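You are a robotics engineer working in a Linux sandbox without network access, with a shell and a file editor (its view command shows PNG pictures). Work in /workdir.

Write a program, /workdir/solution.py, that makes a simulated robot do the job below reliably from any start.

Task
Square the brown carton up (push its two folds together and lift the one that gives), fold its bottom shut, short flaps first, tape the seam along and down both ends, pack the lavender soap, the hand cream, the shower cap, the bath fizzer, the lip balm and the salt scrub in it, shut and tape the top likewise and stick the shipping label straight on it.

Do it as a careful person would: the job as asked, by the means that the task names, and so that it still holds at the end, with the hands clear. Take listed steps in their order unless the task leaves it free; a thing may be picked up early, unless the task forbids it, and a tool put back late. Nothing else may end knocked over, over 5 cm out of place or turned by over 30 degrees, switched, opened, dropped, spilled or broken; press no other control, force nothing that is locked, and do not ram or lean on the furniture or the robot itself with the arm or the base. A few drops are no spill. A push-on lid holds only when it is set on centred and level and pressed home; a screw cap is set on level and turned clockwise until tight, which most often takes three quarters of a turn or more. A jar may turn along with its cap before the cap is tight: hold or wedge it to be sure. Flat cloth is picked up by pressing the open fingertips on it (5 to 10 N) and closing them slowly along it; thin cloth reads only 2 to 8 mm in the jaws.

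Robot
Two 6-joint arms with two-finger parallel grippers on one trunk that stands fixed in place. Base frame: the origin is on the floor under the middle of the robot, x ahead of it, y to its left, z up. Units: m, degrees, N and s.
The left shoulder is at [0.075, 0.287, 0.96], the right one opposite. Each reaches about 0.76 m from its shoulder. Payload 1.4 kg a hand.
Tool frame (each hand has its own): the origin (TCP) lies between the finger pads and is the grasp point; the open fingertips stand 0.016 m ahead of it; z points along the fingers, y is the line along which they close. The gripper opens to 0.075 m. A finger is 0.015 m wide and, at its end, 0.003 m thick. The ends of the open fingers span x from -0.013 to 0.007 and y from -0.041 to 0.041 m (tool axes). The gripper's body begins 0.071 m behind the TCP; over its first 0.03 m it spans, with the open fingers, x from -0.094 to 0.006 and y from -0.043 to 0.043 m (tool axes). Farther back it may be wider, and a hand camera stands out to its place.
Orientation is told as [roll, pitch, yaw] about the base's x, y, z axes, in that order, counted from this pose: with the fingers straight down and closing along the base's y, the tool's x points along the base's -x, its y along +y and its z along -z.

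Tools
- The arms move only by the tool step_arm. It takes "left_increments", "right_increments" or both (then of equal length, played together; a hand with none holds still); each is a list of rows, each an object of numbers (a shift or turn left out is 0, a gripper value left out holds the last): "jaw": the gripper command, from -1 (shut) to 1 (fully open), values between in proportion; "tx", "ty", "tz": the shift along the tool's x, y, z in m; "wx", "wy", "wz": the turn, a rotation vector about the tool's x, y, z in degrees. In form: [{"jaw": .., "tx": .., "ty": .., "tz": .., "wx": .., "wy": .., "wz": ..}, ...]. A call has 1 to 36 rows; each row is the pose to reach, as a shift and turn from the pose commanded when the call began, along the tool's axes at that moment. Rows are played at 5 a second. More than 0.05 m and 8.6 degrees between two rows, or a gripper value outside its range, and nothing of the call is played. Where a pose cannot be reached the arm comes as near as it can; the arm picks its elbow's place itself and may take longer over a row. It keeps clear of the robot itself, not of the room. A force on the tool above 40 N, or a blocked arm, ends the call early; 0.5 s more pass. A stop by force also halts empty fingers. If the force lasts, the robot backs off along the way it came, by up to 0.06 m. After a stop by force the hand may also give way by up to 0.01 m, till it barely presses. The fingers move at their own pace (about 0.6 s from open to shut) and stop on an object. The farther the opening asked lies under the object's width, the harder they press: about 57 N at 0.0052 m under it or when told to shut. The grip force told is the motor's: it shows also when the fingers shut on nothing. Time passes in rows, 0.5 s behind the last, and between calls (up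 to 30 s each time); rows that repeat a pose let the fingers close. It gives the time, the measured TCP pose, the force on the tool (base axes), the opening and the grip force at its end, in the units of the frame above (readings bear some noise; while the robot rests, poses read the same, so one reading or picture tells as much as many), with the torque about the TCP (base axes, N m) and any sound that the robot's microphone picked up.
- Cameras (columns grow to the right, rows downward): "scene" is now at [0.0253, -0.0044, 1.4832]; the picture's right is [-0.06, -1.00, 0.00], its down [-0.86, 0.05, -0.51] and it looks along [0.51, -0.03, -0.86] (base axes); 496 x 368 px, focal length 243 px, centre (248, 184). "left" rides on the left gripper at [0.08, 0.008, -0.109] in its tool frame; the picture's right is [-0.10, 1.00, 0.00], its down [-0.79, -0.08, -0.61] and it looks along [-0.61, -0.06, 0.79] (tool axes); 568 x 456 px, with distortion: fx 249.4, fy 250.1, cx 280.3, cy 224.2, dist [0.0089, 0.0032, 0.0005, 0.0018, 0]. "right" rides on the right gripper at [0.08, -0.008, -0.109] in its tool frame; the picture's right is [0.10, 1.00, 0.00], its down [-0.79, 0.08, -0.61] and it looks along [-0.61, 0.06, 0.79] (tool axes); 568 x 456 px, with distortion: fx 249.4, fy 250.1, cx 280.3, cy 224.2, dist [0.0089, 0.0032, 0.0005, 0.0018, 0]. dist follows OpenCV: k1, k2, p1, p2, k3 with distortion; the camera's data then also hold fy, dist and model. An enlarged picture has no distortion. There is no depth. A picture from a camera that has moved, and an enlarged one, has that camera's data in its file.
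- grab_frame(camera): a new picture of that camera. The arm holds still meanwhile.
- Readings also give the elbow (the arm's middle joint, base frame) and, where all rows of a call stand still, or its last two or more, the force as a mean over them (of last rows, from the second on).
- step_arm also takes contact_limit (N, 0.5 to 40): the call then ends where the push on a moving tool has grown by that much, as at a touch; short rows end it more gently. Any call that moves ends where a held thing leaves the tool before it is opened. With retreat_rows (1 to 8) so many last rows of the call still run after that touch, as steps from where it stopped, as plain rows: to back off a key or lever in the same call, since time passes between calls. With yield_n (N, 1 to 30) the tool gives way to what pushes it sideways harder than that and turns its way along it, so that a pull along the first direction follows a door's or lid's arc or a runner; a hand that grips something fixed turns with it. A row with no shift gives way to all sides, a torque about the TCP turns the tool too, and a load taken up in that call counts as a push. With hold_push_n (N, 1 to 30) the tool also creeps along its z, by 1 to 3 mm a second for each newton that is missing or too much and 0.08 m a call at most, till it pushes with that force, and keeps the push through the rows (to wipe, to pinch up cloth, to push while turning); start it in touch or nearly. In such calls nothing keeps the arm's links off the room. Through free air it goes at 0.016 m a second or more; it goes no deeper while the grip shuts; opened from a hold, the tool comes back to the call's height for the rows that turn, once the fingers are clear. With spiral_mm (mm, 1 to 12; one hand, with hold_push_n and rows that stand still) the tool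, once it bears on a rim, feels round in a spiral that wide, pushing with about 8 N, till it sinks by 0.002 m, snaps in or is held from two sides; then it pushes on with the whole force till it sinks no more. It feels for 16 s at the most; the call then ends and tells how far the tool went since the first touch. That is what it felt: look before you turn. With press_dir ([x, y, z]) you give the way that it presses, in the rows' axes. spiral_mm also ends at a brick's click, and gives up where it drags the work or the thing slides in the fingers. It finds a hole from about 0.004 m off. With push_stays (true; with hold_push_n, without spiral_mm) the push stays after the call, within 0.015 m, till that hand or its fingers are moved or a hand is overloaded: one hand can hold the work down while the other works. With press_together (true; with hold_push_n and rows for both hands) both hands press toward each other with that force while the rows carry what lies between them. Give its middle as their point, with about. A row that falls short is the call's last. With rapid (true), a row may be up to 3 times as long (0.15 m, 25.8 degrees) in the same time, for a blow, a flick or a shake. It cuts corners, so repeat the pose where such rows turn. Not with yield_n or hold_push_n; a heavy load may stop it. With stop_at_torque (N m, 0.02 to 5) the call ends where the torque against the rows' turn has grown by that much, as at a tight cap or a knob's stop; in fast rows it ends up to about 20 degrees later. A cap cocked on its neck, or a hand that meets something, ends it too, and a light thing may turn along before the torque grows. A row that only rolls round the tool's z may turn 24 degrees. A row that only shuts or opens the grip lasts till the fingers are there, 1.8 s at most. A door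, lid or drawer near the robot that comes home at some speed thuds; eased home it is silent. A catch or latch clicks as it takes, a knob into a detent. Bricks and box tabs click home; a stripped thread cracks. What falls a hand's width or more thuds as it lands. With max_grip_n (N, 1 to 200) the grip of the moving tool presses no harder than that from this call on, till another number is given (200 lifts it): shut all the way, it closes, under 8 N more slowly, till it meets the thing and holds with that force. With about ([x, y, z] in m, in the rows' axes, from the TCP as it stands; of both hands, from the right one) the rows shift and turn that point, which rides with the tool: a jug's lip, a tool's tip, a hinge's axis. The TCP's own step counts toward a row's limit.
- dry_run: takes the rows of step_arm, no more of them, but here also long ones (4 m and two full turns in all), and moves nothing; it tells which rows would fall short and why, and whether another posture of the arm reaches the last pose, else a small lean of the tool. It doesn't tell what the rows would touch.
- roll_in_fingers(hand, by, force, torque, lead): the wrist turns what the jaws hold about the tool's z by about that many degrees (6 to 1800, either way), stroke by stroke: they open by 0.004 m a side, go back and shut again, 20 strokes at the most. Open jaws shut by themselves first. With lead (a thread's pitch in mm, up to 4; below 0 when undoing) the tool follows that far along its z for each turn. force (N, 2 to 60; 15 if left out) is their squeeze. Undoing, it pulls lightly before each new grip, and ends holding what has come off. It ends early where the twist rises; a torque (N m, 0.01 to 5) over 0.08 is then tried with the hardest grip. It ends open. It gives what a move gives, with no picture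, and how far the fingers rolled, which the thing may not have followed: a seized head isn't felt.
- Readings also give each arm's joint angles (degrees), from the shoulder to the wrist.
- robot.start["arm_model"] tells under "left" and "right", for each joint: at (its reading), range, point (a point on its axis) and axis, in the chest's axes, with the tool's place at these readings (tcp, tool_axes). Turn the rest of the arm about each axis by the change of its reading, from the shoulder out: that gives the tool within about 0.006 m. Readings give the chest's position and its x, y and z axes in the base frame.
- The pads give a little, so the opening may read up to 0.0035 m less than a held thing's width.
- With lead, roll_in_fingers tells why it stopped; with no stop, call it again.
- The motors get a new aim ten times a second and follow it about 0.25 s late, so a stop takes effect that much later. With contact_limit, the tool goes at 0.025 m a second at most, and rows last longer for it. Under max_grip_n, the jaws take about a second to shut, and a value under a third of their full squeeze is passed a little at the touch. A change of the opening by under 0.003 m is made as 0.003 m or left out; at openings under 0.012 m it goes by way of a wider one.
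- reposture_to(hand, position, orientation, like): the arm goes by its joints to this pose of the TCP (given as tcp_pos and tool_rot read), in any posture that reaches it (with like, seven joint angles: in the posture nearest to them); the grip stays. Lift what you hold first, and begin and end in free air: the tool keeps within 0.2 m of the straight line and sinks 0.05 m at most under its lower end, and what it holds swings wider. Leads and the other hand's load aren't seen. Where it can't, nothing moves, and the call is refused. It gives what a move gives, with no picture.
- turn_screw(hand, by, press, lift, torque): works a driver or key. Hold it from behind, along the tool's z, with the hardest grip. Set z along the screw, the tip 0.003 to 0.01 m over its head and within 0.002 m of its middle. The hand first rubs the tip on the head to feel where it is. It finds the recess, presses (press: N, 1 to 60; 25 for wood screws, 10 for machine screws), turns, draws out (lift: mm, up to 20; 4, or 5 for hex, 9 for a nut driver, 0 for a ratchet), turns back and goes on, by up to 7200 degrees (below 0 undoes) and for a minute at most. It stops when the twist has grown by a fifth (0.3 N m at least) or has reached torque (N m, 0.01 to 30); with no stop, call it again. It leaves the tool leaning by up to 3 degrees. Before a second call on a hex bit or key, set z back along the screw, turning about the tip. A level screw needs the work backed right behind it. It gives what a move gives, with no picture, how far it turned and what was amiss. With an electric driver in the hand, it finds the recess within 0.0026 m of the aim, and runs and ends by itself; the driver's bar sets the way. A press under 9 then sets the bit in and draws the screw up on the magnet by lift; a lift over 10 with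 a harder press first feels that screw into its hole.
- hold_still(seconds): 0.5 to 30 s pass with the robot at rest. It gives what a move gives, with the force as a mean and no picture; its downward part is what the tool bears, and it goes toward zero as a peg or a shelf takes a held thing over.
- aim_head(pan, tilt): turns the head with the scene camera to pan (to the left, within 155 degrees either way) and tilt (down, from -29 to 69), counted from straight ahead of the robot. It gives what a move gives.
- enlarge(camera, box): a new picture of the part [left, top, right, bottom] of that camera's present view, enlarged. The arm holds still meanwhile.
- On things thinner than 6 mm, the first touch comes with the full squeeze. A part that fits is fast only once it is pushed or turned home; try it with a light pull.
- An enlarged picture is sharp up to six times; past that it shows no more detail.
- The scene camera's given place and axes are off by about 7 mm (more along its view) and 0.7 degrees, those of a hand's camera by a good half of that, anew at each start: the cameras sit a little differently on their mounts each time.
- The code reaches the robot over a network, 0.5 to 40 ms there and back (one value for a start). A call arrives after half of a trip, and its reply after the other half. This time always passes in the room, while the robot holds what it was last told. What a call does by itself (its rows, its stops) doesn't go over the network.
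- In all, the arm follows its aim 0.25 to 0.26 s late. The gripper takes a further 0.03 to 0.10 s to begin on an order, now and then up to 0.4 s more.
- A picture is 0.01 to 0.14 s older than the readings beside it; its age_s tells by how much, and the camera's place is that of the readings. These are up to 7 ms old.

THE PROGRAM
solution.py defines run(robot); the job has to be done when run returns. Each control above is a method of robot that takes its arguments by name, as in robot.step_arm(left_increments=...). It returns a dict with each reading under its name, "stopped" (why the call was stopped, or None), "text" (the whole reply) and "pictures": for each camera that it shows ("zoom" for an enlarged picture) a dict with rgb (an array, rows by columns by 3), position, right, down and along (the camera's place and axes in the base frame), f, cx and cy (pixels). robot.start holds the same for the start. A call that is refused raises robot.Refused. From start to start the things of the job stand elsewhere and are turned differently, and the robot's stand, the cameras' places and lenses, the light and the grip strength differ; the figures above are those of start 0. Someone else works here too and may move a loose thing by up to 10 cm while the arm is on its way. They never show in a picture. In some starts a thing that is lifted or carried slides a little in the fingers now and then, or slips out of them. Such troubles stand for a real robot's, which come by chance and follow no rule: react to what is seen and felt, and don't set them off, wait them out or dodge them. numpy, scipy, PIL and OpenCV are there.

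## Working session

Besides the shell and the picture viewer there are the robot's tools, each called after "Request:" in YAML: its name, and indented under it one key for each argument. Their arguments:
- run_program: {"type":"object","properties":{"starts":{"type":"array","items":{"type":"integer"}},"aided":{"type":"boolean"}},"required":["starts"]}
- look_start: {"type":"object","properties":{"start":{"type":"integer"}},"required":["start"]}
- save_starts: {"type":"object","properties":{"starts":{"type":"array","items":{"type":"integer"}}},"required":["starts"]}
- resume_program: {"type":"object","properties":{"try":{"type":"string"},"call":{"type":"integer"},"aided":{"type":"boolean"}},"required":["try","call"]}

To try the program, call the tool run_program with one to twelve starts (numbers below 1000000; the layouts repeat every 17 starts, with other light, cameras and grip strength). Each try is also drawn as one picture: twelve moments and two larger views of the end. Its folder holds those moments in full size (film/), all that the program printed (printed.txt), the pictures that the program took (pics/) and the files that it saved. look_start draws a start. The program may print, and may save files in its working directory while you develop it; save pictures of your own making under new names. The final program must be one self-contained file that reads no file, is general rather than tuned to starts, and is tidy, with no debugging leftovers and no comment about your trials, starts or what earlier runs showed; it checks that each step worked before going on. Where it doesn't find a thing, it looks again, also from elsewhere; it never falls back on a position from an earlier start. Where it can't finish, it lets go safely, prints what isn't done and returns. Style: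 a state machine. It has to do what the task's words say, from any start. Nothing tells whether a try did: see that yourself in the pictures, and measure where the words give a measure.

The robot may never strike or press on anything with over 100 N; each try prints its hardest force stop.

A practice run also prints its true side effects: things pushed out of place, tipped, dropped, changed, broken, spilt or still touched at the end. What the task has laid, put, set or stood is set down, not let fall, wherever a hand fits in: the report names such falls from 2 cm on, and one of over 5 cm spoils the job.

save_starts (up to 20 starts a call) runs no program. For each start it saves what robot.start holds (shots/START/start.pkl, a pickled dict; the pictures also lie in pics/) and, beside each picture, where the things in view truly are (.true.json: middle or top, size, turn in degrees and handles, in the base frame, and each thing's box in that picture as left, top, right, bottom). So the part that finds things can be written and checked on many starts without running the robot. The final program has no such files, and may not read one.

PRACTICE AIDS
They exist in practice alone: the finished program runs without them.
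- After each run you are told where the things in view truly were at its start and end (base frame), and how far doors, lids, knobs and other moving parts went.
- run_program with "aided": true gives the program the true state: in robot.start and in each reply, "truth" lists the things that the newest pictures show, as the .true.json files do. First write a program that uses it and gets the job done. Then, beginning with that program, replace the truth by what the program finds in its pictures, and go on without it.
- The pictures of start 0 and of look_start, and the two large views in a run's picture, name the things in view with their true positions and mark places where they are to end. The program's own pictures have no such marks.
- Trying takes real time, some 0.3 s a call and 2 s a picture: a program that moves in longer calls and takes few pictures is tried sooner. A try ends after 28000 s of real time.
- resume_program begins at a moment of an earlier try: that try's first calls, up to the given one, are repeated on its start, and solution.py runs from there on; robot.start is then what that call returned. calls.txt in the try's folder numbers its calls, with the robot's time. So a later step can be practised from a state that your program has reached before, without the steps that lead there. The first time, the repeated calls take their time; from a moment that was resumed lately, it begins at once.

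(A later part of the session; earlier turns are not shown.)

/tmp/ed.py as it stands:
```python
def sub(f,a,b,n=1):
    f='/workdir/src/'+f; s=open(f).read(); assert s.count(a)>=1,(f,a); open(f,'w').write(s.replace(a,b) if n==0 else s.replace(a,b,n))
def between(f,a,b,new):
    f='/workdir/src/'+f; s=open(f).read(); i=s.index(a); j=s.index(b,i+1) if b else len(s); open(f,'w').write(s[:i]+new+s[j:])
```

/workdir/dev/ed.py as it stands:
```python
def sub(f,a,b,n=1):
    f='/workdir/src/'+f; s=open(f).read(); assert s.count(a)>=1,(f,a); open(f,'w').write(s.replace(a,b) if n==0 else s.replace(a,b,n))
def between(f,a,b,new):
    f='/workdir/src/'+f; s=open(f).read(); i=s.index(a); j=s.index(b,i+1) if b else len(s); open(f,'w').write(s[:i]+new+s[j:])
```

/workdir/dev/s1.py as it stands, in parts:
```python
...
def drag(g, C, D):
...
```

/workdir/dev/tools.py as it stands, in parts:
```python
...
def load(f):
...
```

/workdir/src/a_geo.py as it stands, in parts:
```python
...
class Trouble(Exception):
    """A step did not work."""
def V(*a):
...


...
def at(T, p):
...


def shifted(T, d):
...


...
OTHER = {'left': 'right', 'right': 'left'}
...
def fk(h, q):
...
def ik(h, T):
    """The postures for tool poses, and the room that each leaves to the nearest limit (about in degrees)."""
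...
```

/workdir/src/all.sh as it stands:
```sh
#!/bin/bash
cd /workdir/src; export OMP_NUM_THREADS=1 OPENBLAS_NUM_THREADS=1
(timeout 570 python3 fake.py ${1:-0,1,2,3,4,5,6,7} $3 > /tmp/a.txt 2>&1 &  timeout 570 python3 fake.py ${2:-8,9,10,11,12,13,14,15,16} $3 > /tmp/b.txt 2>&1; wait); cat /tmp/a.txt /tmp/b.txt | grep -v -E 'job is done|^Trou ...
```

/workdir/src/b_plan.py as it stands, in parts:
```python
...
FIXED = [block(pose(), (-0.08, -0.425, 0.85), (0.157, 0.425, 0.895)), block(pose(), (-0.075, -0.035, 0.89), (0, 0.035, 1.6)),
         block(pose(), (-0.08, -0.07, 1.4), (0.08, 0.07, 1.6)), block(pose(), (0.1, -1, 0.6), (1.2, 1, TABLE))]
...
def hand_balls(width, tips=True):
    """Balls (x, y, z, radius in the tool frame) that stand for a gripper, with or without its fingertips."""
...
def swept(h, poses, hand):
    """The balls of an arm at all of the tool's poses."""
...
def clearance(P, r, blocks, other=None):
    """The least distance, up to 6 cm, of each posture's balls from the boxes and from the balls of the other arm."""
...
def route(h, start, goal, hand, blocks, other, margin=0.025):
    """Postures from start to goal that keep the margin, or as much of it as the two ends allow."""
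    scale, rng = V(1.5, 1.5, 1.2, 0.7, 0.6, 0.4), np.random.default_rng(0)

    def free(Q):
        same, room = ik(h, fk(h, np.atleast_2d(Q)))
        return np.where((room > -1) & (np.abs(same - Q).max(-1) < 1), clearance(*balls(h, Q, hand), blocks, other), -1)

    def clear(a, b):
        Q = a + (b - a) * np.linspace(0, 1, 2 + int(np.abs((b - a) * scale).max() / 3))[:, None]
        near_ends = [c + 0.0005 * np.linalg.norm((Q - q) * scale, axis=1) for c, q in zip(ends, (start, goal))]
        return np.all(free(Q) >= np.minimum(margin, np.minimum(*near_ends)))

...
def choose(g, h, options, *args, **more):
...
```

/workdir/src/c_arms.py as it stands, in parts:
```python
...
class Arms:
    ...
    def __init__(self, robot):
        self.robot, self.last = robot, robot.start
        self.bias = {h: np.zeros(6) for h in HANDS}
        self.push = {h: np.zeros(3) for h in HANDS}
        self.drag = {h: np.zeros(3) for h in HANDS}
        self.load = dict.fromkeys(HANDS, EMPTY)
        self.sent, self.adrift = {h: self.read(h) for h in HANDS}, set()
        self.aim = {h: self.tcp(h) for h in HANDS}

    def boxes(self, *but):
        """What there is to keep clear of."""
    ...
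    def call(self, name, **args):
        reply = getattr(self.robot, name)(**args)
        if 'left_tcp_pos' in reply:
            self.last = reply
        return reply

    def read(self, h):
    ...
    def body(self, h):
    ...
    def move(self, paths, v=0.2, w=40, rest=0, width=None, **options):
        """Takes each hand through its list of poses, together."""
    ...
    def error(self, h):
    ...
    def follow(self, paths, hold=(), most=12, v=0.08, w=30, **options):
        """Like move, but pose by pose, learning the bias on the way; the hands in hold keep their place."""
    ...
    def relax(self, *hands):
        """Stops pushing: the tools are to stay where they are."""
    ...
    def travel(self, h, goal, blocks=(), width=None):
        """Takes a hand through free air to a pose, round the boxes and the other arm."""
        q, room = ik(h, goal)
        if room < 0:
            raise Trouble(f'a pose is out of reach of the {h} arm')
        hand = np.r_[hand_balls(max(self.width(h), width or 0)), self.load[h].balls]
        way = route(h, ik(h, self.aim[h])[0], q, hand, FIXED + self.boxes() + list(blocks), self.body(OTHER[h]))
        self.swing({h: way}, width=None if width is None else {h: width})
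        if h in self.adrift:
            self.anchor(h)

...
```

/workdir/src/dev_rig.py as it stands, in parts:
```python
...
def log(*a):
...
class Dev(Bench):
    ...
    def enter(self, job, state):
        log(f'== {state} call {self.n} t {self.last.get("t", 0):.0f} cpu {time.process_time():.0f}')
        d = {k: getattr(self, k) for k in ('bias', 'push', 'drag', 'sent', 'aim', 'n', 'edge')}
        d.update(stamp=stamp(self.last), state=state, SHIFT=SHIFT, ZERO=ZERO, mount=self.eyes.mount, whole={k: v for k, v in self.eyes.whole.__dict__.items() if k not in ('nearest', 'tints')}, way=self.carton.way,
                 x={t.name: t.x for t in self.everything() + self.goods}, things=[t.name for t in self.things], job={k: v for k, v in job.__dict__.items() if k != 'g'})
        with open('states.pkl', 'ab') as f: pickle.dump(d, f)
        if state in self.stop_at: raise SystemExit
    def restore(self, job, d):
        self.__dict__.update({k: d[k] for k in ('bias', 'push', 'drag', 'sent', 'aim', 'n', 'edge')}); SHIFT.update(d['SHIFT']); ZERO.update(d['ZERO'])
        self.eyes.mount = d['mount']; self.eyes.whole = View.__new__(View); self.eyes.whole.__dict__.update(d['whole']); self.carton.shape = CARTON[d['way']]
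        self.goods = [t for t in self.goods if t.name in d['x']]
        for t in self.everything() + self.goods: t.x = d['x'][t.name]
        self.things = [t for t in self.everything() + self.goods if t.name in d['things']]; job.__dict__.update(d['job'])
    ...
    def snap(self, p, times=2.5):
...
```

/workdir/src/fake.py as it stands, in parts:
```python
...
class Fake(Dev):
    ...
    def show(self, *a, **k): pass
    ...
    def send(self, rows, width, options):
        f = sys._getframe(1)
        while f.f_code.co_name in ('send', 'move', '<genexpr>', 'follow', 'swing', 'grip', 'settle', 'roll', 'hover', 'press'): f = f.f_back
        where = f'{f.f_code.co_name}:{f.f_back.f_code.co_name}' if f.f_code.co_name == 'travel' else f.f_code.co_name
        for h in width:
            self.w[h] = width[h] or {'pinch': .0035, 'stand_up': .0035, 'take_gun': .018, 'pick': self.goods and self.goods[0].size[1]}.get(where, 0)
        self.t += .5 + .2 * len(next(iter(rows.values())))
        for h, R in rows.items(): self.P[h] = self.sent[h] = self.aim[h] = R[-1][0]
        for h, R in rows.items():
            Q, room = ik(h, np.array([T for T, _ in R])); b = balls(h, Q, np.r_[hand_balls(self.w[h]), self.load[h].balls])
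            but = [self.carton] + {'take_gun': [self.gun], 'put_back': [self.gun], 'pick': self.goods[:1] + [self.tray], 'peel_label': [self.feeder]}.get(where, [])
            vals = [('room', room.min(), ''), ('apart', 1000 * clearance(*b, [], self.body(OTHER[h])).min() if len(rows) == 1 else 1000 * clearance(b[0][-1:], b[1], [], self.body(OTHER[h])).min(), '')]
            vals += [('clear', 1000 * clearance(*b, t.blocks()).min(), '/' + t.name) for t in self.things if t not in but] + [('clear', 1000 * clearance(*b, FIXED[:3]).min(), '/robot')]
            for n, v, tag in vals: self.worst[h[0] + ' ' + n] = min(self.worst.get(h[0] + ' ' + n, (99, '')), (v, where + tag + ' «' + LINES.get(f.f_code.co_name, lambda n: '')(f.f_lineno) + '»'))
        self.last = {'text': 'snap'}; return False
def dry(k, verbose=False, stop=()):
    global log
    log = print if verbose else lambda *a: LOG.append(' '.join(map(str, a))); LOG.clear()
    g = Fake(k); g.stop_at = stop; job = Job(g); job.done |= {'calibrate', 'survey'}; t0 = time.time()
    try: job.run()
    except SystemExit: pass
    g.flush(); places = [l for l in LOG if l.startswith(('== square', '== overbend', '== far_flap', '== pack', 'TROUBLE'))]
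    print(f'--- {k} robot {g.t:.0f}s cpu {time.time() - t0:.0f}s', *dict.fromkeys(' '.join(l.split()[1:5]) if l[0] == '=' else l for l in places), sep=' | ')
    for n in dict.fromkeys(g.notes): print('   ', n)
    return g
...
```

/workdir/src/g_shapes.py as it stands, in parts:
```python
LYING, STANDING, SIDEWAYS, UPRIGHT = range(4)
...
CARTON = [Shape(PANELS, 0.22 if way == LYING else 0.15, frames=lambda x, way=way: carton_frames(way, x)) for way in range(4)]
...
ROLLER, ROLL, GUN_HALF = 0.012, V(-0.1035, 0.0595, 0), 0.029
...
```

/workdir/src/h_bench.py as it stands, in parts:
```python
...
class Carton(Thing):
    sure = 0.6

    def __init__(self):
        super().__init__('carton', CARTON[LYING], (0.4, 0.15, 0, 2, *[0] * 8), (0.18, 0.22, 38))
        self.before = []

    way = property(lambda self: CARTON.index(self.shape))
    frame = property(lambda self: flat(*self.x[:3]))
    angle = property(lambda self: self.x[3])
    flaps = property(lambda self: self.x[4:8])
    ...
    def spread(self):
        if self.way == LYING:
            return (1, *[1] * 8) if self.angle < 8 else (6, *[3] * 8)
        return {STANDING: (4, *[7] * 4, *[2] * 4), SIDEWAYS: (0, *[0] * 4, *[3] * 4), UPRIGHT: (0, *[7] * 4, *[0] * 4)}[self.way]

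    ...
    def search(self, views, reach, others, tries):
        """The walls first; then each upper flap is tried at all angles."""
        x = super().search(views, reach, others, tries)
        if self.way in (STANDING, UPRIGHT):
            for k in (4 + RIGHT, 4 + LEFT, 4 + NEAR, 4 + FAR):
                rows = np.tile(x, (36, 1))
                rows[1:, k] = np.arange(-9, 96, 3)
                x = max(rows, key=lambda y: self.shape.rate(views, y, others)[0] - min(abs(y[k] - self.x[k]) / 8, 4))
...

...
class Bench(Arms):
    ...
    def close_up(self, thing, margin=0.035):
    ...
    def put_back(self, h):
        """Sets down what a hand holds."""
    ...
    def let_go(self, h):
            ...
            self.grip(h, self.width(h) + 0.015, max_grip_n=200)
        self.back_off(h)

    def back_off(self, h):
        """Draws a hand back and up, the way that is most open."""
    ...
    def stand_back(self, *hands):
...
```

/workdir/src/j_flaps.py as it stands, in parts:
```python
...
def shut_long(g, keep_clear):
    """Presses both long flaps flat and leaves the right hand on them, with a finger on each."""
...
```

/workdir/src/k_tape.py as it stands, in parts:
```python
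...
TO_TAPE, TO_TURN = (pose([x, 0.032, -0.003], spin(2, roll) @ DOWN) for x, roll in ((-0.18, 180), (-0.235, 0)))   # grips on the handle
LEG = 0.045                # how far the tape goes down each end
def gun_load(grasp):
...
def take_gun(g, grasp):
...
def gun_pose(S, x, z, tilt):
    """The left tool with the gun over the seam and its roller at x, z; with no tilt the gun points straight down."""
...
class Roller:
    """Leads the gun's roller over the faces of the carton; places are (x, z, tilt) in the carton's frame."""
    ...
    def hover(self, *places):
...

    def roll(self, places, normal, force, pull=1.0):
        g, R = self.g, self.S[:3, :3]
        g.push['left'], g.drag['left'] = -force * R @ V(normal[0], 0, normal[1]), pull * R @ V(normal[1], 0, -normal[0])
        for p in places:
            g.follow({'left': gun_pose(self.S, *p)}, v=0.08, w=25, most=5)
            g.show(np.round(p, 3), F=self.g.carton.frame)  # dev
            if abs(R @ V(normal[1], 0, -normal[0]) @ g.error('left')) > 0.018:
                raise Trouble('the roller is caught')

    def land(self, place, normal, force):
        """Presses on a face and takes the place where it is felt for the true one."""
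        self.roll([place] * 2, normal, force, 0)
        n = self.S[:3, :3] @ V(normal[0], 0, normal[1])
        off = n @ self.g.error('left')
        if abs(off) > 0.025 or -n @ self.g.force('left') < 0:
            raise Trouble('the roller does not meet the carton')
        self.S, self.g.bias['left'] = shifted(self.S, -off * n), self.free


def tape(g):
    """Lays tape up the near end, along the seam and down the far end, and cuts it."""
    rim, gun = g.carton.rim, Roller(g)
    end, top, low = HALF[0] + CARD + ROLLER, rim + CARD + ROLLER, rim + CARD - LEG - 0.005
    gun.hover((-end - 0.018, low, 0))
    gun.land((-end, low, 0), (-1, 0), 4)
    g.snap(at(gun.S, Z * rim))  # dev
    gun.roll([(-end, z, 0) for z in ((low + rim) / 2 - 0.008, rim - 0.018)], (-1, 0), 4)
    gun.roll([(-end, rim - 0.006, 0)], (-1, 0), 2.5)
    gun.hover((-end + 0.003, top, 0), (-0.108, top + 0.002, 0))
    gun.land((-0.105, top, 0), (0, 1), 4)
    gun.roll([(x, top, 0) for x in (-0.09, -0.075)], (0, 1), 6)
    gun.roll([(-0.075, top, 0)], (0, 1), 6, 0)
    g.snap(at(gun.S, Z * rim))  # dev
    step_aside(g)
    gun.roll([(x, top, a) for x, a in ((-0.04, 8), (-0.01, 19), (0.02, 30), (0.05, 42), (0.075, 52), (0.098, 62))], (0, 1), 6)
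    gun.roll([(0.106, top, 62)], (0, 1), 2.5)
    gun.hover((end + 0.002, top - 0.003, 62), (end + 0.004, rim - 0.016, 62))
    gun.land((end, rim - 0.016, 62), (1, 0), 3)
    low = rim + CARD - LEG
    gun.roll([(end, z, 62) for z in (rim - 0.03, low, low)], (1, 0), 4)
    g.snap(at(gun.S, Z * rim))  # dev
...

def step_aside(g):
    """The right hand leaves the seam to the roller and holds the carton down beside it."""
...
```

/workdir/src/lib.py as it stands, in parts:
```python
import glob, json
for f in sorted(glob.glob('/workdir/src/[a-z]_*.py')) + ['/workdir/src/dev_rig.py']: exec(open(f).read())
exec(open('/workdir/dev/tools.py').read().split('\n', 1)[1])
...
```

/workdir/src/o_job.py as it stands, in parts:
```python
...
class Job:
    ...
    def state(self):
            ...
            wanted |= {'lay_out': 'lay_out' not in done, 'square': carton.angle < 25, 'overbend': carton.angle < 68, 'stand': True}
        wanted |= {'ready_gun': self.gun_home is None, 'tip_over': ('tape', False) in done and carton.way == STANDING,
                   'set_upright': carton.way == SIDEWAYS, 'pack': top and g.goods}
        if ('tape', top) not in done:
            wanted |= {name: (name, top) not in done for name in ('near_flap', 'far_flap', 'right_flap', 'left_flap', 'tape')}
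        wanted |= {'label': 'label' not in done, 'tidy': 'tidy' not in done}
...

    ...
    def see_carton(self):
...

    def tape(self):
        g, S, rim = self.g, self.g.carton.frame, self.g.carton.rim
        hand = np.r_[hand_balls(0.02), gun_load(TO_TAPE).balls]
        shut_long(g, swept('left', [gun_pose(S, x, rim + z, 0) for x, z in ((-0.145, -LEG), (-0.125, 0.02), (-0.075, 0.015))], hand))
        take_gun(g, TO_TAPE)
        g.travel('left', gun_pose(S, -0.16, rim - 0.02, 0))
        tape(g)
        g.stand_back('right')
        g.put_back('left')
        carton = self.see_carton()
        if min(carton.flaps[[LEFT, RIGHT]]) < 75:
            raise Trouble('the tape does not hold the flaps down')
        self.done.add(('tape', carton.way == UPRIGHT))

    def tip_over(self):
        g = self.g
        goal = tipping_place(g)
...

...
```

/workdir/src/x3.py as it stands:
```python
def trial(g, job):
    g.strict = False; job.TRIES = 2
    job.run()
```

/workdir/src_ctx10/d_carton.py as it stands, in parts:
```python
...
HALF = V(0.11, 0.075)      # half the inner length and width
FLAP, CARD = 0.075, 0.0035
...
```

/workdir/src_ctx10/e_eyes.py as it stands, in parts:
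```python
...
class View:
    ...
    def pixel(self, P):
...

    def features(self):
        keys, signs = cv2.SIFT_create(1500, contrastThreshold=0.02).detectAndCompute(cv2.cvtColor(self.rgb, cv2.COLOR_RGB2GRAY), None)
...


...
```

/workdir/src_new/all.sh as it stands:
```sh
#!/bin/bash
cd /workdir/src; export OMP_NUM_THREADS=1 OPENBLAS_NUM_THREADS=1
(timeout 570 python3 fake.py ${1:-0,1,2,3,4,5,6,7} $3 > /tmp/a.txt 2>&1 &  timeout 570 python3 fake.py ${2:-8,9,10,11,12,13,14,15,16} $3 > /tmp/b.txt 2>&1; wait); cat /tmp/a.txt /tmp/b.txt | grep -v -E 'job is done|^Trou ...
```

```bash
cd /workdir/src; cat > /tmp/e.py <<'E'
exec(open('/tmp/ed.py').read())
between('k_tape.py', "    def roll(self, places", "def step_aside", '''    def roll(self, places, normal, force, pull=1.0):
        g, n, ahead = self.g, self.S[:3, :3] @ V(normal[0], 0, normal[1]), self.S[:3, :3] @ V(normal[1], 0, -normal[0])
        for p in places:
            g.push['left'], g.drag['left'] = -force * n, pull * ahead
            g.follow({'left': gun_pose(self.S, *p)}, v=0.08, w=25, most=5)
            g.show(np.round(p, 3), F=self.g.carton.frame)  # dev
            if abs(ahead @ g.error('left')) > 0.016:
                self.hover(*[p + off * V(*normal, 0) for off in (0.012, 0.002)])
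                if abs(ahead @ g.error('left')) > 0.016:
                    raise Trouble('the roller is caught')

    def land(self, place, normal, force):
        """Presses on a face and takes the place where it is felt for the true one."""
        for share in (0.5, 1, 1):
            self.roll([place], normal, share * force, 0)
        n = self.S[:3, :3] @ V(normal[0], 0, normal[1])
        off = n @ self.g.error('left')
        if abs(off) > 0.018:
            raise Trouble('the roller does not meet the carton')
        self.S, self.g.bias['left'] = shifted(self.S, -off * n), self.free


def tape(g):
    """Lays tape up the near end, along the seam and down the far end, and cuts it."""
    rim, gun = g.carton.rim, Roller(g)
    end, top, low = HALF[0] + CARD + ROLLER, rim + CARD + ROLLER, rim + CARD - LEG - 0.005
    g.travel('left', shifted(gun_pose(gun.S, -end - 0.03, low + 0.02, 0), 0.05 * gun.S[:3, 1]))
    gun.hover((-end - 0.018, low, 0))
    gun.land((-end, low, 0), (-1, 0), 4)
    g.snap(at(gun.S, Z * rim))  # dev
    gun.roll([(-end, z, 0) for z in ((low + rim) / 2 - 0.008, rim - 0.018)], (-1, 0), 4)
    gun.roll([(-end, rim - 0.006, 0)], (-1, 0), 2.5)
    gun.hover((-end + 0.003, top, 0), (-0.108, top + 0.002, 0), (-0.092, top, 0))
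    gun.land((-0.09, top - 0.001, 0), (0, 1), 4)
    gun.roll([(-0.076, top, 0)], (0, 1), 6, 0)
    g.snap(at(gun.S, Z * rim))  # dev
    step_aside(g)
    gun.roll([(x, top, a) for x, a in ((-0.04, 8), (-0.01, 19), (0.02, 30), (0.05, 42), (0.075, 52), (0.098, 62))], (0, 1), 6)
    gun.roll([(0.106, top, 62)], (0, 1), 2.5)
    gun.hover((end + 0.002, top - 0.003, 62), (end + 0.004, rim - 0.016, 62))
    gun.land((end, rim - 0.016, 62), (1, 0), 3)
    low = rim + CARD - LEG
    gun.roll([(end, z, 62) for z in (rim - 0.03, low, low)], (1, 0), 3)
    g.snap(at(gun.S, Z * rim))  # dev
    g.heard = ''
    for out, tilt in ((0.002, 50), (0.005, 40), (0.008, 33), (0.012, 26)):
        if 'snap' not in g.heard:
            gun.roll([(end + out, low, tilt)], (1, 0), 3)
    gun.hover((end + 0.035, low, 26), (end + 0.04, rim + 0.05, 35))
    if 'snap' not in g.heard:
        gun.hover((end, rim + 0.09, 15))


def tape_holds(g):
    """Whether a strip, redder than the card beside it, runs down the near end and all along the seam."""
    S, top, view = g.carton.frame, g.carton.rim + CARD, g.close_up(g.carton)
    line = np.array([(x, 0, top) for x in np.linspace(-0.095, 0.095, 12)] + [(-HALF[0] - CARD, 0, top - down) for down in (0.012, 0.024)])
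    strip, left, right = (view.colour(at(S, line + y * Y)) for y in (0, 0.052, -0.052))
    red, _, blue = (2 * strip / (left + right)).T
    log('   tape', (blue / red).round(2), red.round(2))  # dev
    return np.sum((blue > 0.75 * red) | (red < 0.6)) < 2


''')
sub('e_eyes.py', "    def features(self):", '''    def colour(self, P):
        u, v = np.clip(self.pixel(P) + 0.5, 0, V(*self.rgb.shape[1::-1]) - 1).astype(int).T
        return cv2.blur(self.rgb, (5, 5))[v, u] + 1.0

    def features(self):''')
sub('c_arms.py', "        self.robot, self.last = robot, robot.start\n", "        self.robot, self.last, self.heard = robot, robot.start, ''\n")
sub('c_arms.py', "            self.last = reply\n", "            self.last = reply\n        self.heard += ''.join(line for line in reply['text'].splitlines() if line.startswith('heard'))\n")
sub('c_arms.py', "        way = route(h, ik(h, self.aim[h])[0], q, hand, FIXED + self.boxes() + list(blocks), self.body(OTHER[h]))\n",
 "        P, r = self.body(OTHER[h])\n        way = route(h, ik(h, self.aim[h])[0], q, hand, FIXED + self.boxes() + list(blocks), (P, r + 0.015))\n")
sub('h_bench.py', "        self.before = []\n\n    way =", "        self.before, self.taped = [], set()     # other guesses; the ways in which it stands with tape on top\n\n    way =")
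sub('h_bench.py', "        return {STANDING: (4,", "        if self.way in self.taped:\n            return (2 * (self.way == STANDING), *[0] * 4, *[2 * (self.way == STANDING)] * 4)\n        return {STANDING: (4,")
sub('h_bench.py', "        if self.way in (STANDING, UPRIGHT):", "        if self.way in {STANDING, UPRIGHT} - self.taped:")
sub('h_bench.py', "    sure = 0.6\n", "    sure = 0.55\n")
sub('h_bench.py', "        self.back_off(h)\n\n", "        P, r = self.body(h)\n        if clearance(P[None], r, self.boxes())[0] < 0.03:\n            self.back_off(h)\n\n")
between('o_job.py', "    def tape(self):", "    def tip_over", '''    def tape(self):
        g, carton, hand = self.g, self.g.carton, np.r_[hand_balls(0.02), gun_load(TO_TAPE).balls]
        shut_long(g, swept('left', [gun_pose(carton.frame, x, carton.rim + z, 0) for x, z in ((-0.145, -LEG), (-0.125, 0.02), (-0.075, 0.015))], hand))
        take_gun(g, TO_TAPE)
        tape(g)
        g.relax('right')
        g.move({'right': shifted(g.aim['right'], 0.04 * Z)}, v=0.08)
        g.stand_back('right')
        g.put_back('left')
        carton.taped.add(carton.way)
        self.see_carton()
        if not tape_holds(g):
            carton.taped.remove(carton.way)
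            raise Trouble('the tape does not hold the seam shut')

''')
sub('o_job.py', "'tip_over': ('tape', False) in done and carton.way == STANDING,", "'tip_over': carton.way == STANDING and carton.taped,")
sub('o_job.py', "        if ('tape', top) not in done:\n", "        if carton.way not in carton.taped:\n")
sub('dev_rig.py', "way=self.carton.way,\n", "way=self.carton.way, taped=self.carton.taped,\n")
sub('dev_rig.py', "self.carton.shape = CARTON[d['way']]", "self.carton.shape = CARTON[d['way']]; self.carton.taped = d.get('taped', set())")
sub('fake.py', "self.last = {'text': 'snap'}; return False", "self.heard += 'snap'")
sub('fake.py', "def dry(", "def tape_holds(g): return True\ndef dry(")
E
python3 /tmp/e.py; ./all.sh 11,1,0 8,9,5
```

```text
--- 11 | square 383 115 15 | overbend 387 100 15 | far_flap 390 20 32 | pack^ 364 -6 30 | far_flap^ 407 15 33
    tape: l room 1@travel:tape 
    tape^: l clear -7@tape/robot 
--- 1 | square 458 125 -7 | overbend 451 65 -7 | far_flap 401 19 32 | pack^ 371 -12 30 | far_flap^ 407 15 33
    tape^: l clear -7@tape/robot 
--- 0 | square 416 177 -0 | overbend 415 102 -0 | far_flap 429 12 34 | pack^ 399 -44 31 | far_flap^ 429 12 34
    near_flap: l apart 11@crease_short , r apart 11@crease_short 
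    right_flap: l apart 15@leave 
--- 8 | square 402 104 10 | overbend 405 90 10 | far_flap 390 20 32 | pack^ 364 -6 30 | far_flap^ 407 15 33
    tape^: l clear -7@tape/robot 
--- 9 | square 346 165 1 | overbend 346 165 1 | far_flap 390 20 32 | pack^ 338 16 26 | far_flap^ 407 15 33
    tape^: l clear -7@tape/robot 
--- 5 | square 450 137 -8 | overbend 437 48 -8 | far_flap 429 11 34 | pack^ 398 -31 25 | far_flap^ 429 11 34
    near_flap: l apart 11@crease_short , r apart 11@crease_short 
    right_flap: l apart 15@leave 
```

```bash
cd /workdir/src; cat > /tmp/e.py <<'E'
exec(open('/tmp/ed.py').read())
sub('k_tape.py', "    g.travel('left', shifted(gun_pose(gun.S, -end - 0.03, low + 0.02, 0), 0.05 * gun.S[:3, 1]))\n    gun.hover((-end - 0.018, low, 0))\n",
"""    options = [[shifted(gun_pose(gun.S, -end - 0.022, low + up, 0), y * gun.S[:3, 1])] for y in (0.05, 0.035, 0.02, 0) for up in (0.02, 0.05)]
    g.travel('left', options[choose(g, 'left', options, hand=np.r_[hand_balls(0.02), g.load['left'].balls], cost=np.linspace(0, 0.5, 8))][0])
    gun.hover((-end - 0.018, low, 0))
""")
E
python3 /tmp/e.py; ./all.sh 11,1 8,5;  python3 fake.py 11 v | grep -E "choose tape"
```

```text
--- 11 | square 383 115 15 | overbend 387 100 15 | far_flap 390 20 32 | pack^ 364 -6 30 | far_flap^ 407 15 33
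    tape: l room 0@travel:tape 
--- 1 | square 458 125 -7 | overbend 451 65 -7 | far_flap 401 19 32 | pack^ 371 -12 30 | far_flap^ 407 15 33
    tape: l room 2@travel:tape 
--- 8 | square 402 104 10 | overbend 405 90 10 | far_flap 390 20 32 | pack^ 364 -6 30 | far_flap^ 407 15 33
--- 5 | square 450 137 -8 | overbend 437 48 -8 | far_flap 429 11 34 | pack^ 398 -31 25 | far_flap^ 429 11 34
    near_flap: l apart 11@crease_short , r apart 11@crease_short 
    right_flap: l apart 15@leave 
   choose tape left 0 room 24 clear 37 apart 60
   choose tape left 1 room 19 clear 19 apart 60
```

```bash
cd /workdir/src; cat > /tmp/e.py <<'E'
exec(open('/tmp/ed.py').read())
sub('b_plan.py', "    scale, rng = V(1.5, 1.5, 1.2, 0.7, 0.6, 0.4), np.random.default_rng(0)\n", "    scale, rng = V(1.5, 1.5, 1.2, 0.7, 0.6, 0.4), np.random.default_rng(0)\n    least = min(5, ik(h, fk(h, np.array([start, goal])))[1].min() - 1)\n")
sub('b_plan.py', "(room > -1) &", "(room > least) &")
E
python3 /tmp/e.py; ./all.sh 11,1 8,9; ./mk.sh x3.py
```

```text
--- 11 | square 383 115 15 | overbend 387 100 15 | far_flap 390 20 32 | pack^ 364 -6 30 | far_flap^ 407 15 33
--- 1 | square 458 125 -7 | overbend 451 65 -7 | far_flap 401 19 32 | pack^ 371 -12 30 | far_flap^ 407 15 33
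--- 8 | square 402 104 10 | overbend 405 90 10 | far_flap 390 20 32 | pack^ 364 -6 30 | far_flap^ 407 15 33
--- 9 | square 346 165 1 | overbend 346 165 1 | far_flap 390 20 32 | pack^ 338 16 26 | far_flap^ 407 15 33
```

Request:
run_program:
  starts: [11,5,6,10]
  aided: true

```text
start 11: the program ran to its end; ended at 1147 s after 866 calls; force stops 0; side effects: none; picture: runs/075_start11/film.png
truly, at the start (base frame, m): lavender soap middle [0.336, -0.424, 0.758], turned -1.0 degrees; brown carton inside top [0.382, 0.14, 0.818], turned -79.0 degrees; hand cream middle [0.356, -0.34, 0.759], turned -7.0 degrees; shower cap middle [0.342, -0.254, 0.757], turned -1.0 degrees; bath fizzer middle [0.457, -0.262, 0.762], turned -7.0 degrees; lip balm middle [0.459, -0.347, 0.754], turned -4.0 degrees; salt scrub middle [0.441, -0.428, 0.762], turned -4.0 degrees; shipping label middle [0.589, 0.221, 0.815], turned -99.0 degrees; brown carton front bottom flap middle [0.339, 0.132, 0.742], turned to 0.0 degrees (shut 90.0, open 0.0); brown carton back bottom flap middle [0.367, -0.015, 0.751], turned to 0.0 degrees (shut 90.0, open 0.0); brown carton left bottom flap middle [0.336, 0.167, 0.748], turned to 0.0 degrees (shut 90.0, open 0.0); brown carton right bottom flap middle [0.377, -0.049, 0.744], turned to -0.0 degrees (shut 90.0, open 0.0); gift tray middle [0.391, -0.342, 0.745], turned -4.0 degrees; brown carton back wall middle [0.454, 0.001, 0.751], turned to 178.0 degrees (shut 90.0, open 0.0); brown carton left wall middle [0.419, 0.183, 0.748], turned to 2.0 degrees (shut 90.0, open 0.0); brown carton right wall middle [0.461, -0.034, 0.744], turned to 2.0 degrees (shut 90.0, open 0.0)
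truly, at the end (base frame, m): brown carton middle [0.247, -0.017, 0.792], turned 48.0 degrees; shipping label middle [0.279, -0.044, 0.845], turned -44.0 degrees
truly, parts that move: brown carton front bottom flap turns from 90 (shut) to 0 (open) degrees: 0 at the start, -1.5 to 90.3 on the way, 90 at the end; brown carton back bottom flap turns from 90 (shut) to 0 (open) degrees: 0 at the start, -34.9 to 90.3 on the way, 90 at the end; brown carton left bottom flap turns from 90 (shut) to 0 (open) degrees: 0 at the start, -0.4 to 132.1 on the way, 89.7 at the end; brown carton right bottom flap turns from 90 (shut) to 0 (open) degrees: -0 at the start, -0 to 129.2 on the way, 89.7 at the end; brown carton back wall turns from 90 (shut) to 0 (open) degrees: 178 at the start, 45 to 178 on the way, 90.8 at the end; brown carton left wall turns from 90 (shut) to 0 (open) degrees: 2 at the start, 2 to 135 on the way, 89.2 at the end; brown carton right wall turns from 90 (shut) to 0 (open) degrees: 2 at the start, 2 to 135 on the way, 89.2 at the end; brown carton back top flap turns from 90 (shut) to 0 (open) degrees: 0 at the start, -0.9 to 90.3 on the way, 90.2 at the end
Trouble with squaring the carton up: the carton has not opened
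The job is done.

start 5: the program ran to its end; ended at 1271 s after 962 calls; force stops 0; side effects: none; picture: runs/075_start5/film.png
truly, at the start (base frame, m): lavender soap middle [0.514, -0.363, 0.758], turned 75.0 degrees; brown carton inside top [0.406, 0.161, 0.818], turned -98.0 degrees; hand cream middle [0.438, -0.322, 0.759], turned 69.0 degrees; shower cap middle [0.351, -0.314, 0.757], turned 75.0 degrees; bath fizzer middle [0.387, -0.205, 0.762], turned 69.0 degrees; lip balm middle [0.47, -0.224, 0.754], turned 72.0 degrees; salt scrub middle [0.544, -0.262, 0.762], turned 72.0 degrees; shipping label middle [0.637, 0.308, 0.815], turned -78.0 degrees; brown carton back bottom flap middle [0.34, 0.019, 0.751], turned to 0.0 degrees (shut 90.0, open 0.0); brown carton front bottom flap middle [0.362, 0.167, 0.742], turned to 0.0 degrees (shut 90.0, open 0.0); brown carton right bottom flap middle [0.339, -0.016, 0.744], turned to -0.0 degrees (shut 90.0, open 0.0); brown carton left bottom flap middle [0.371, 0.202, 0.748], turned to 0.0 degrees (shut 90.0, open 0.0); brown carton back wall middle [0.428, 0.006, 0.751], turned to 178.0 degrees (shut 90.0, open 0.0); brown carton right wall middle [0.423, -0.029, 0.744], turned to 2.0 degrees (shut 90.0, open 0.0); brown carton left wall middle [0.455, 0.189, 0.748], turned to 2.0 degrees (shut 90.0, open 0.0); brown carton back top flap middle [0.516, -0.006, 0.751], turned to 0.0 degrees (shut 90.0, open 0.0)
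truly, at the end (base frame, m): brown carton middle [0.274, -0.01, 0.792], turned 52.0 degrees; shipping label middle [0.311, -0.032, 0.845], turned -38.0 degrees
truly, parts that move: brown carton back bottom flap turns from 90 (shut) to 0 (open) degrees: 0 at the start, -32 to 90.3 on the way, 90 at the end; brown carton front bottom flap turns from 90 (shut) to 0 (open) degrees: 0 at the start, -1.3 to 90.3 on the way, 90 at the end; brown carton right bottom flap turns from 90 (shut) to 0 (open) degrees: -0 at the start, -0 to 127.4 on the way, 89.7 at the end; brown carton left bottom flap turns from 90 (shut) to 0 (open) degrees: 0 at the start, 0 to 132 on the way, 89.7 at the end; brown carton back wall turns from 90 (shut) to 0 (open) degrees: 178 at the start, 45 to 178 on the way, 90.2 at the end; brown carton right wall turns from 90 (shut) to 0 (open) degrees: 2 at the start, 2 to 135 on the way, 89.8 at the end; brown carton left wall turns from 90 (shut) to 0 (open) degrees: 2 at the start, 2 to 135 on the way, 89.8 at the end; brown carton back top flap turns from 90 (shut) to 0 (open) degrees: 0 at the start, -1.1 to 90.3 on the way, 90.3 at the end
Trouble with taping the seam: the tape does not hold the seam shut
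Trouble with packing: the lavender soap has moved
The job is done.

start 6: the program ran to its end; ended at 594 s after 443 calls; force stops 0; side effects: none; picture: runs/075_start6/film.png
truly, at the start (base frame, m): lavender soap middle [0.429, -0.475, 0.758], turned 25.0 degrees; brown carton inside top [0.407, 0.117, 0.818], turned -112.0 degrees; hand cream middle [0.411, -0.39, 0.759], turned 19.0 degrees; shower cap middle [0.36, -0.319, 0.757], turned 25.0 degrees; bath fizzer middle [0.466, -0.276, 0.762], turned 19.0 degrees; lip balm middle [0.506, -0.351, 0.754], turned 22.0 degrees; salt scrub middle [0.525, -0.432, 0.762], turned 22.0 degrees; shipping label middle [0.64, 0.229, 0.815], turned -69.0 degrees; brown carton back bottom flap middle [0.31, -0.006, 0.751], turned to 0.0 degrees (shut 90.0, open 0.0); brown carton right bottom flap middle [0.3, -0.04, 0.744], turned to -0.0 degrees (shut 90.0, open 0.0); brown carton front bottom flap middle [0.366, 0.133, 0.742], turned to 0.0 degrees (shut 90.0, open 0.0); brown carton left bottom flap middle [0.383, 0.164, 0.748], turned to 0.0 degrees (shut 90.0, open 0.0); brown carton back wall middle [0.392, -0.039, 0.751], turned to 178.0 degrees (shut 90.0, open 0.0); brown carton right wall middle [0.379, -0.072, 0.744], turned to 2.0 degrees (shut 90.0, open 0.0); gift tray middle [0.443, -0.377, 0.745], turned 22.0 degrees; brown carton left wall middle [0.462, 0.133, 0.748], turned to 2.0 degrees (shut 90.0, open 0.0)
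truly, at the end (base frame, m): brown carton middle [0.385, 0.078, 0.866], turned -147.0 degrees; lavender soap middle [0.429, -0.475, 0.758], turned 25.0 degrees; hand cream middle [0.411, -0.39, 0.759], turned 19.0 degrees; shower cap middle [0.36, -0.319, 0.757], turned 25.0 degrees; bath fizzer middle [0.466, -0.276, 0.762], turned 19.0 degrees; lip balm middle [0.506, -0.351, 0.754], turned 22.0 degrees; salt scrub middle [0.525, -0.432, 0.762], turned 22.0 degrees; shipping label middle [0.64, 0.229, 0.815], turned -69.0 degrees; gift tray middle [0.443, -0.377, 0.745], turned 22.0 degrees
truly, parts that move: brown carton back bottom flap turns from 90 (shut) to 0 (open) degrees: 0 at the start, -31.9 to 90.3 on the way, 52.8 at the end; brown carton right bottom flap turns from 90 (shut) to 0 (open) degrees: -0 at the start, -0 to 126.1 on the way, 88.2 at the end; brown carton front bottom flap turns from 90 (shut) to 0 (open) degrees: 0 at the start, -1.5 to 90.3 on the way, 52.8 at the end; brown carton left bottom flap turns from 90 (shut) to 0 (open) degrees: 0 at the start, -1.4 to 128.2 on the way, 88.2 at the end; brown carton back wall turns from 90 (shut) to 0 (open) degrees: 178 at the start, 45 to 178 on the way, 91.5 at the end; brown carton right wall turns from 90 (shut) to 0 (open) degrees: 2 at the start, 2 to 135 on the way, 88.5 at the end; brown carton left wall turns from 90 (shut) to 0 (open) degrees: 2 at the start, 2 to 135 on the way, 88.5 at the end; brown carton right top flap turns from 90 (shut) to 0 (open) degrees: -0 at the start, -0 to -0 on the way, 0 at the end
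Trouble with taping the seam: stopped in row 19 (left hand): the held thing left the tool; the commanded pose is now the measured one
Trouble while starting afresh: the tape gun is not to be found
Trouble while starting afresh: the tape gun is not to be found
Trouble with taping the seam: a pose is out of reach of the left arm
Trouble while starting afresh: the tape gun is not to be found
Trouble while starting afresh: the tape gun is not to be found
Not done: taping the seam, and all that comes after it.

start 10: the program ran to its end; ended at 1140 s after 843 calls; force stops 0; side effects: none; picture: runs/075_start10/film.png
truly, at the start (base frame, m): lavender soap middle [0.496, -0.384, 0.758], turned 74.0 degrees; brown carton inside top [0.373, 0.109, 0.818], turned -103.0 degrees; hand cream middle [0.42, -0.342, 0.759], turned 68.0 degrees; shower cap middle [0.334, -0.333, 0.757], turned 74.0 degrees; bath fizzer middle [0.371, -0.224, 0.762], turned 68.0 degrees; lip balm middle [0.454, -0.245, 0.754], turned 71.0 degrees; salt scrub middle [0.527, -0.284, 0.762], turned 71.0 degrees; shipping label middle [0.603, 0.25, 0.815], turned -94.0 degrees; brown carton front bottom flap middle [0.33, 0.119, 0.742], turned to 0.0 degrees (shut 90.0, open 0.0); brown carton left bottom flap middle [0.342, 0.152, 0.748], turned to 0.0 degrees (shut 90.0, open 0.0); brown carton left wall middle [0.425, 0.133, 0.748], turned to 2.0 degrees (shut 90.0, open 0.0); brown carton back bottom flap middle [0.297, -0.027, 0.751], turned to 0.0 degrees (shut 90.0, open 0.0); gift tray middle [0.432, -0.309, 0.745], turned 71.0 degrees; brown carton back wall middle [0.383, -0.047, 0.751], turned to 178.0 degrees (shut 90.0, open 0.0); brown carton right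 wall middle [0.376, -0.081, 0.744], turned to 2.0 degrees (shut 90.0, open 0.0); brown carton right bottom flap middle [0.293, -0.062, 0.744], turned to -0.0 degrees (shut 90.0, open 0.0)
truly, at the end (base frame, m): brown carton middle [0.254, -0.01, 0.792], turned 50.0 degrees; shipping label middle [0.292, -0.033, 0.845], turned -41.0 degrees
truly, parts that move: brown carton front bottom flap turns from 90 (shut) to 0 (open) degrees: 0 at the start, -1.5 to 90.3 on the way, 90 at the end; brown carton left bottom flap turns from 90 (shut) to 0 (open) degrees: 0 at the start, -0.8 to 131.3 on the way, 89.7 at the end; brown carton left wall turns from 90 (shut) to 0 (open) degrees: 2 at the start, 2 to 135 on the way, 89.1 at the end; brown carton back bottom flap turns from 90 (shut) to 0 (open) degrees: 0 at the start, -26 to 90 on the way, 90 at the end; brown carton back wall turns from 90 (shut) to 0 (open) degrees: 178 at the start, 45 to 178 on the way, 90.9 at the end; brown carton right wall turns from 90 (shut) to 0 (open) degrees: 2 at the start, 2 to 135 on the way, 89.1 at the end; brown carton right bottom flap turns from 90 (shut) to 0 (open) degrees: -0 at the start, -0 to 128.1 on the way, 89.7 at the end; brown carton right top flap turns from 90 (shut) to 0 (open) degrees: -0 at the start, -29 to 135 on the way, 89.9 at the end
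The job is done.
```

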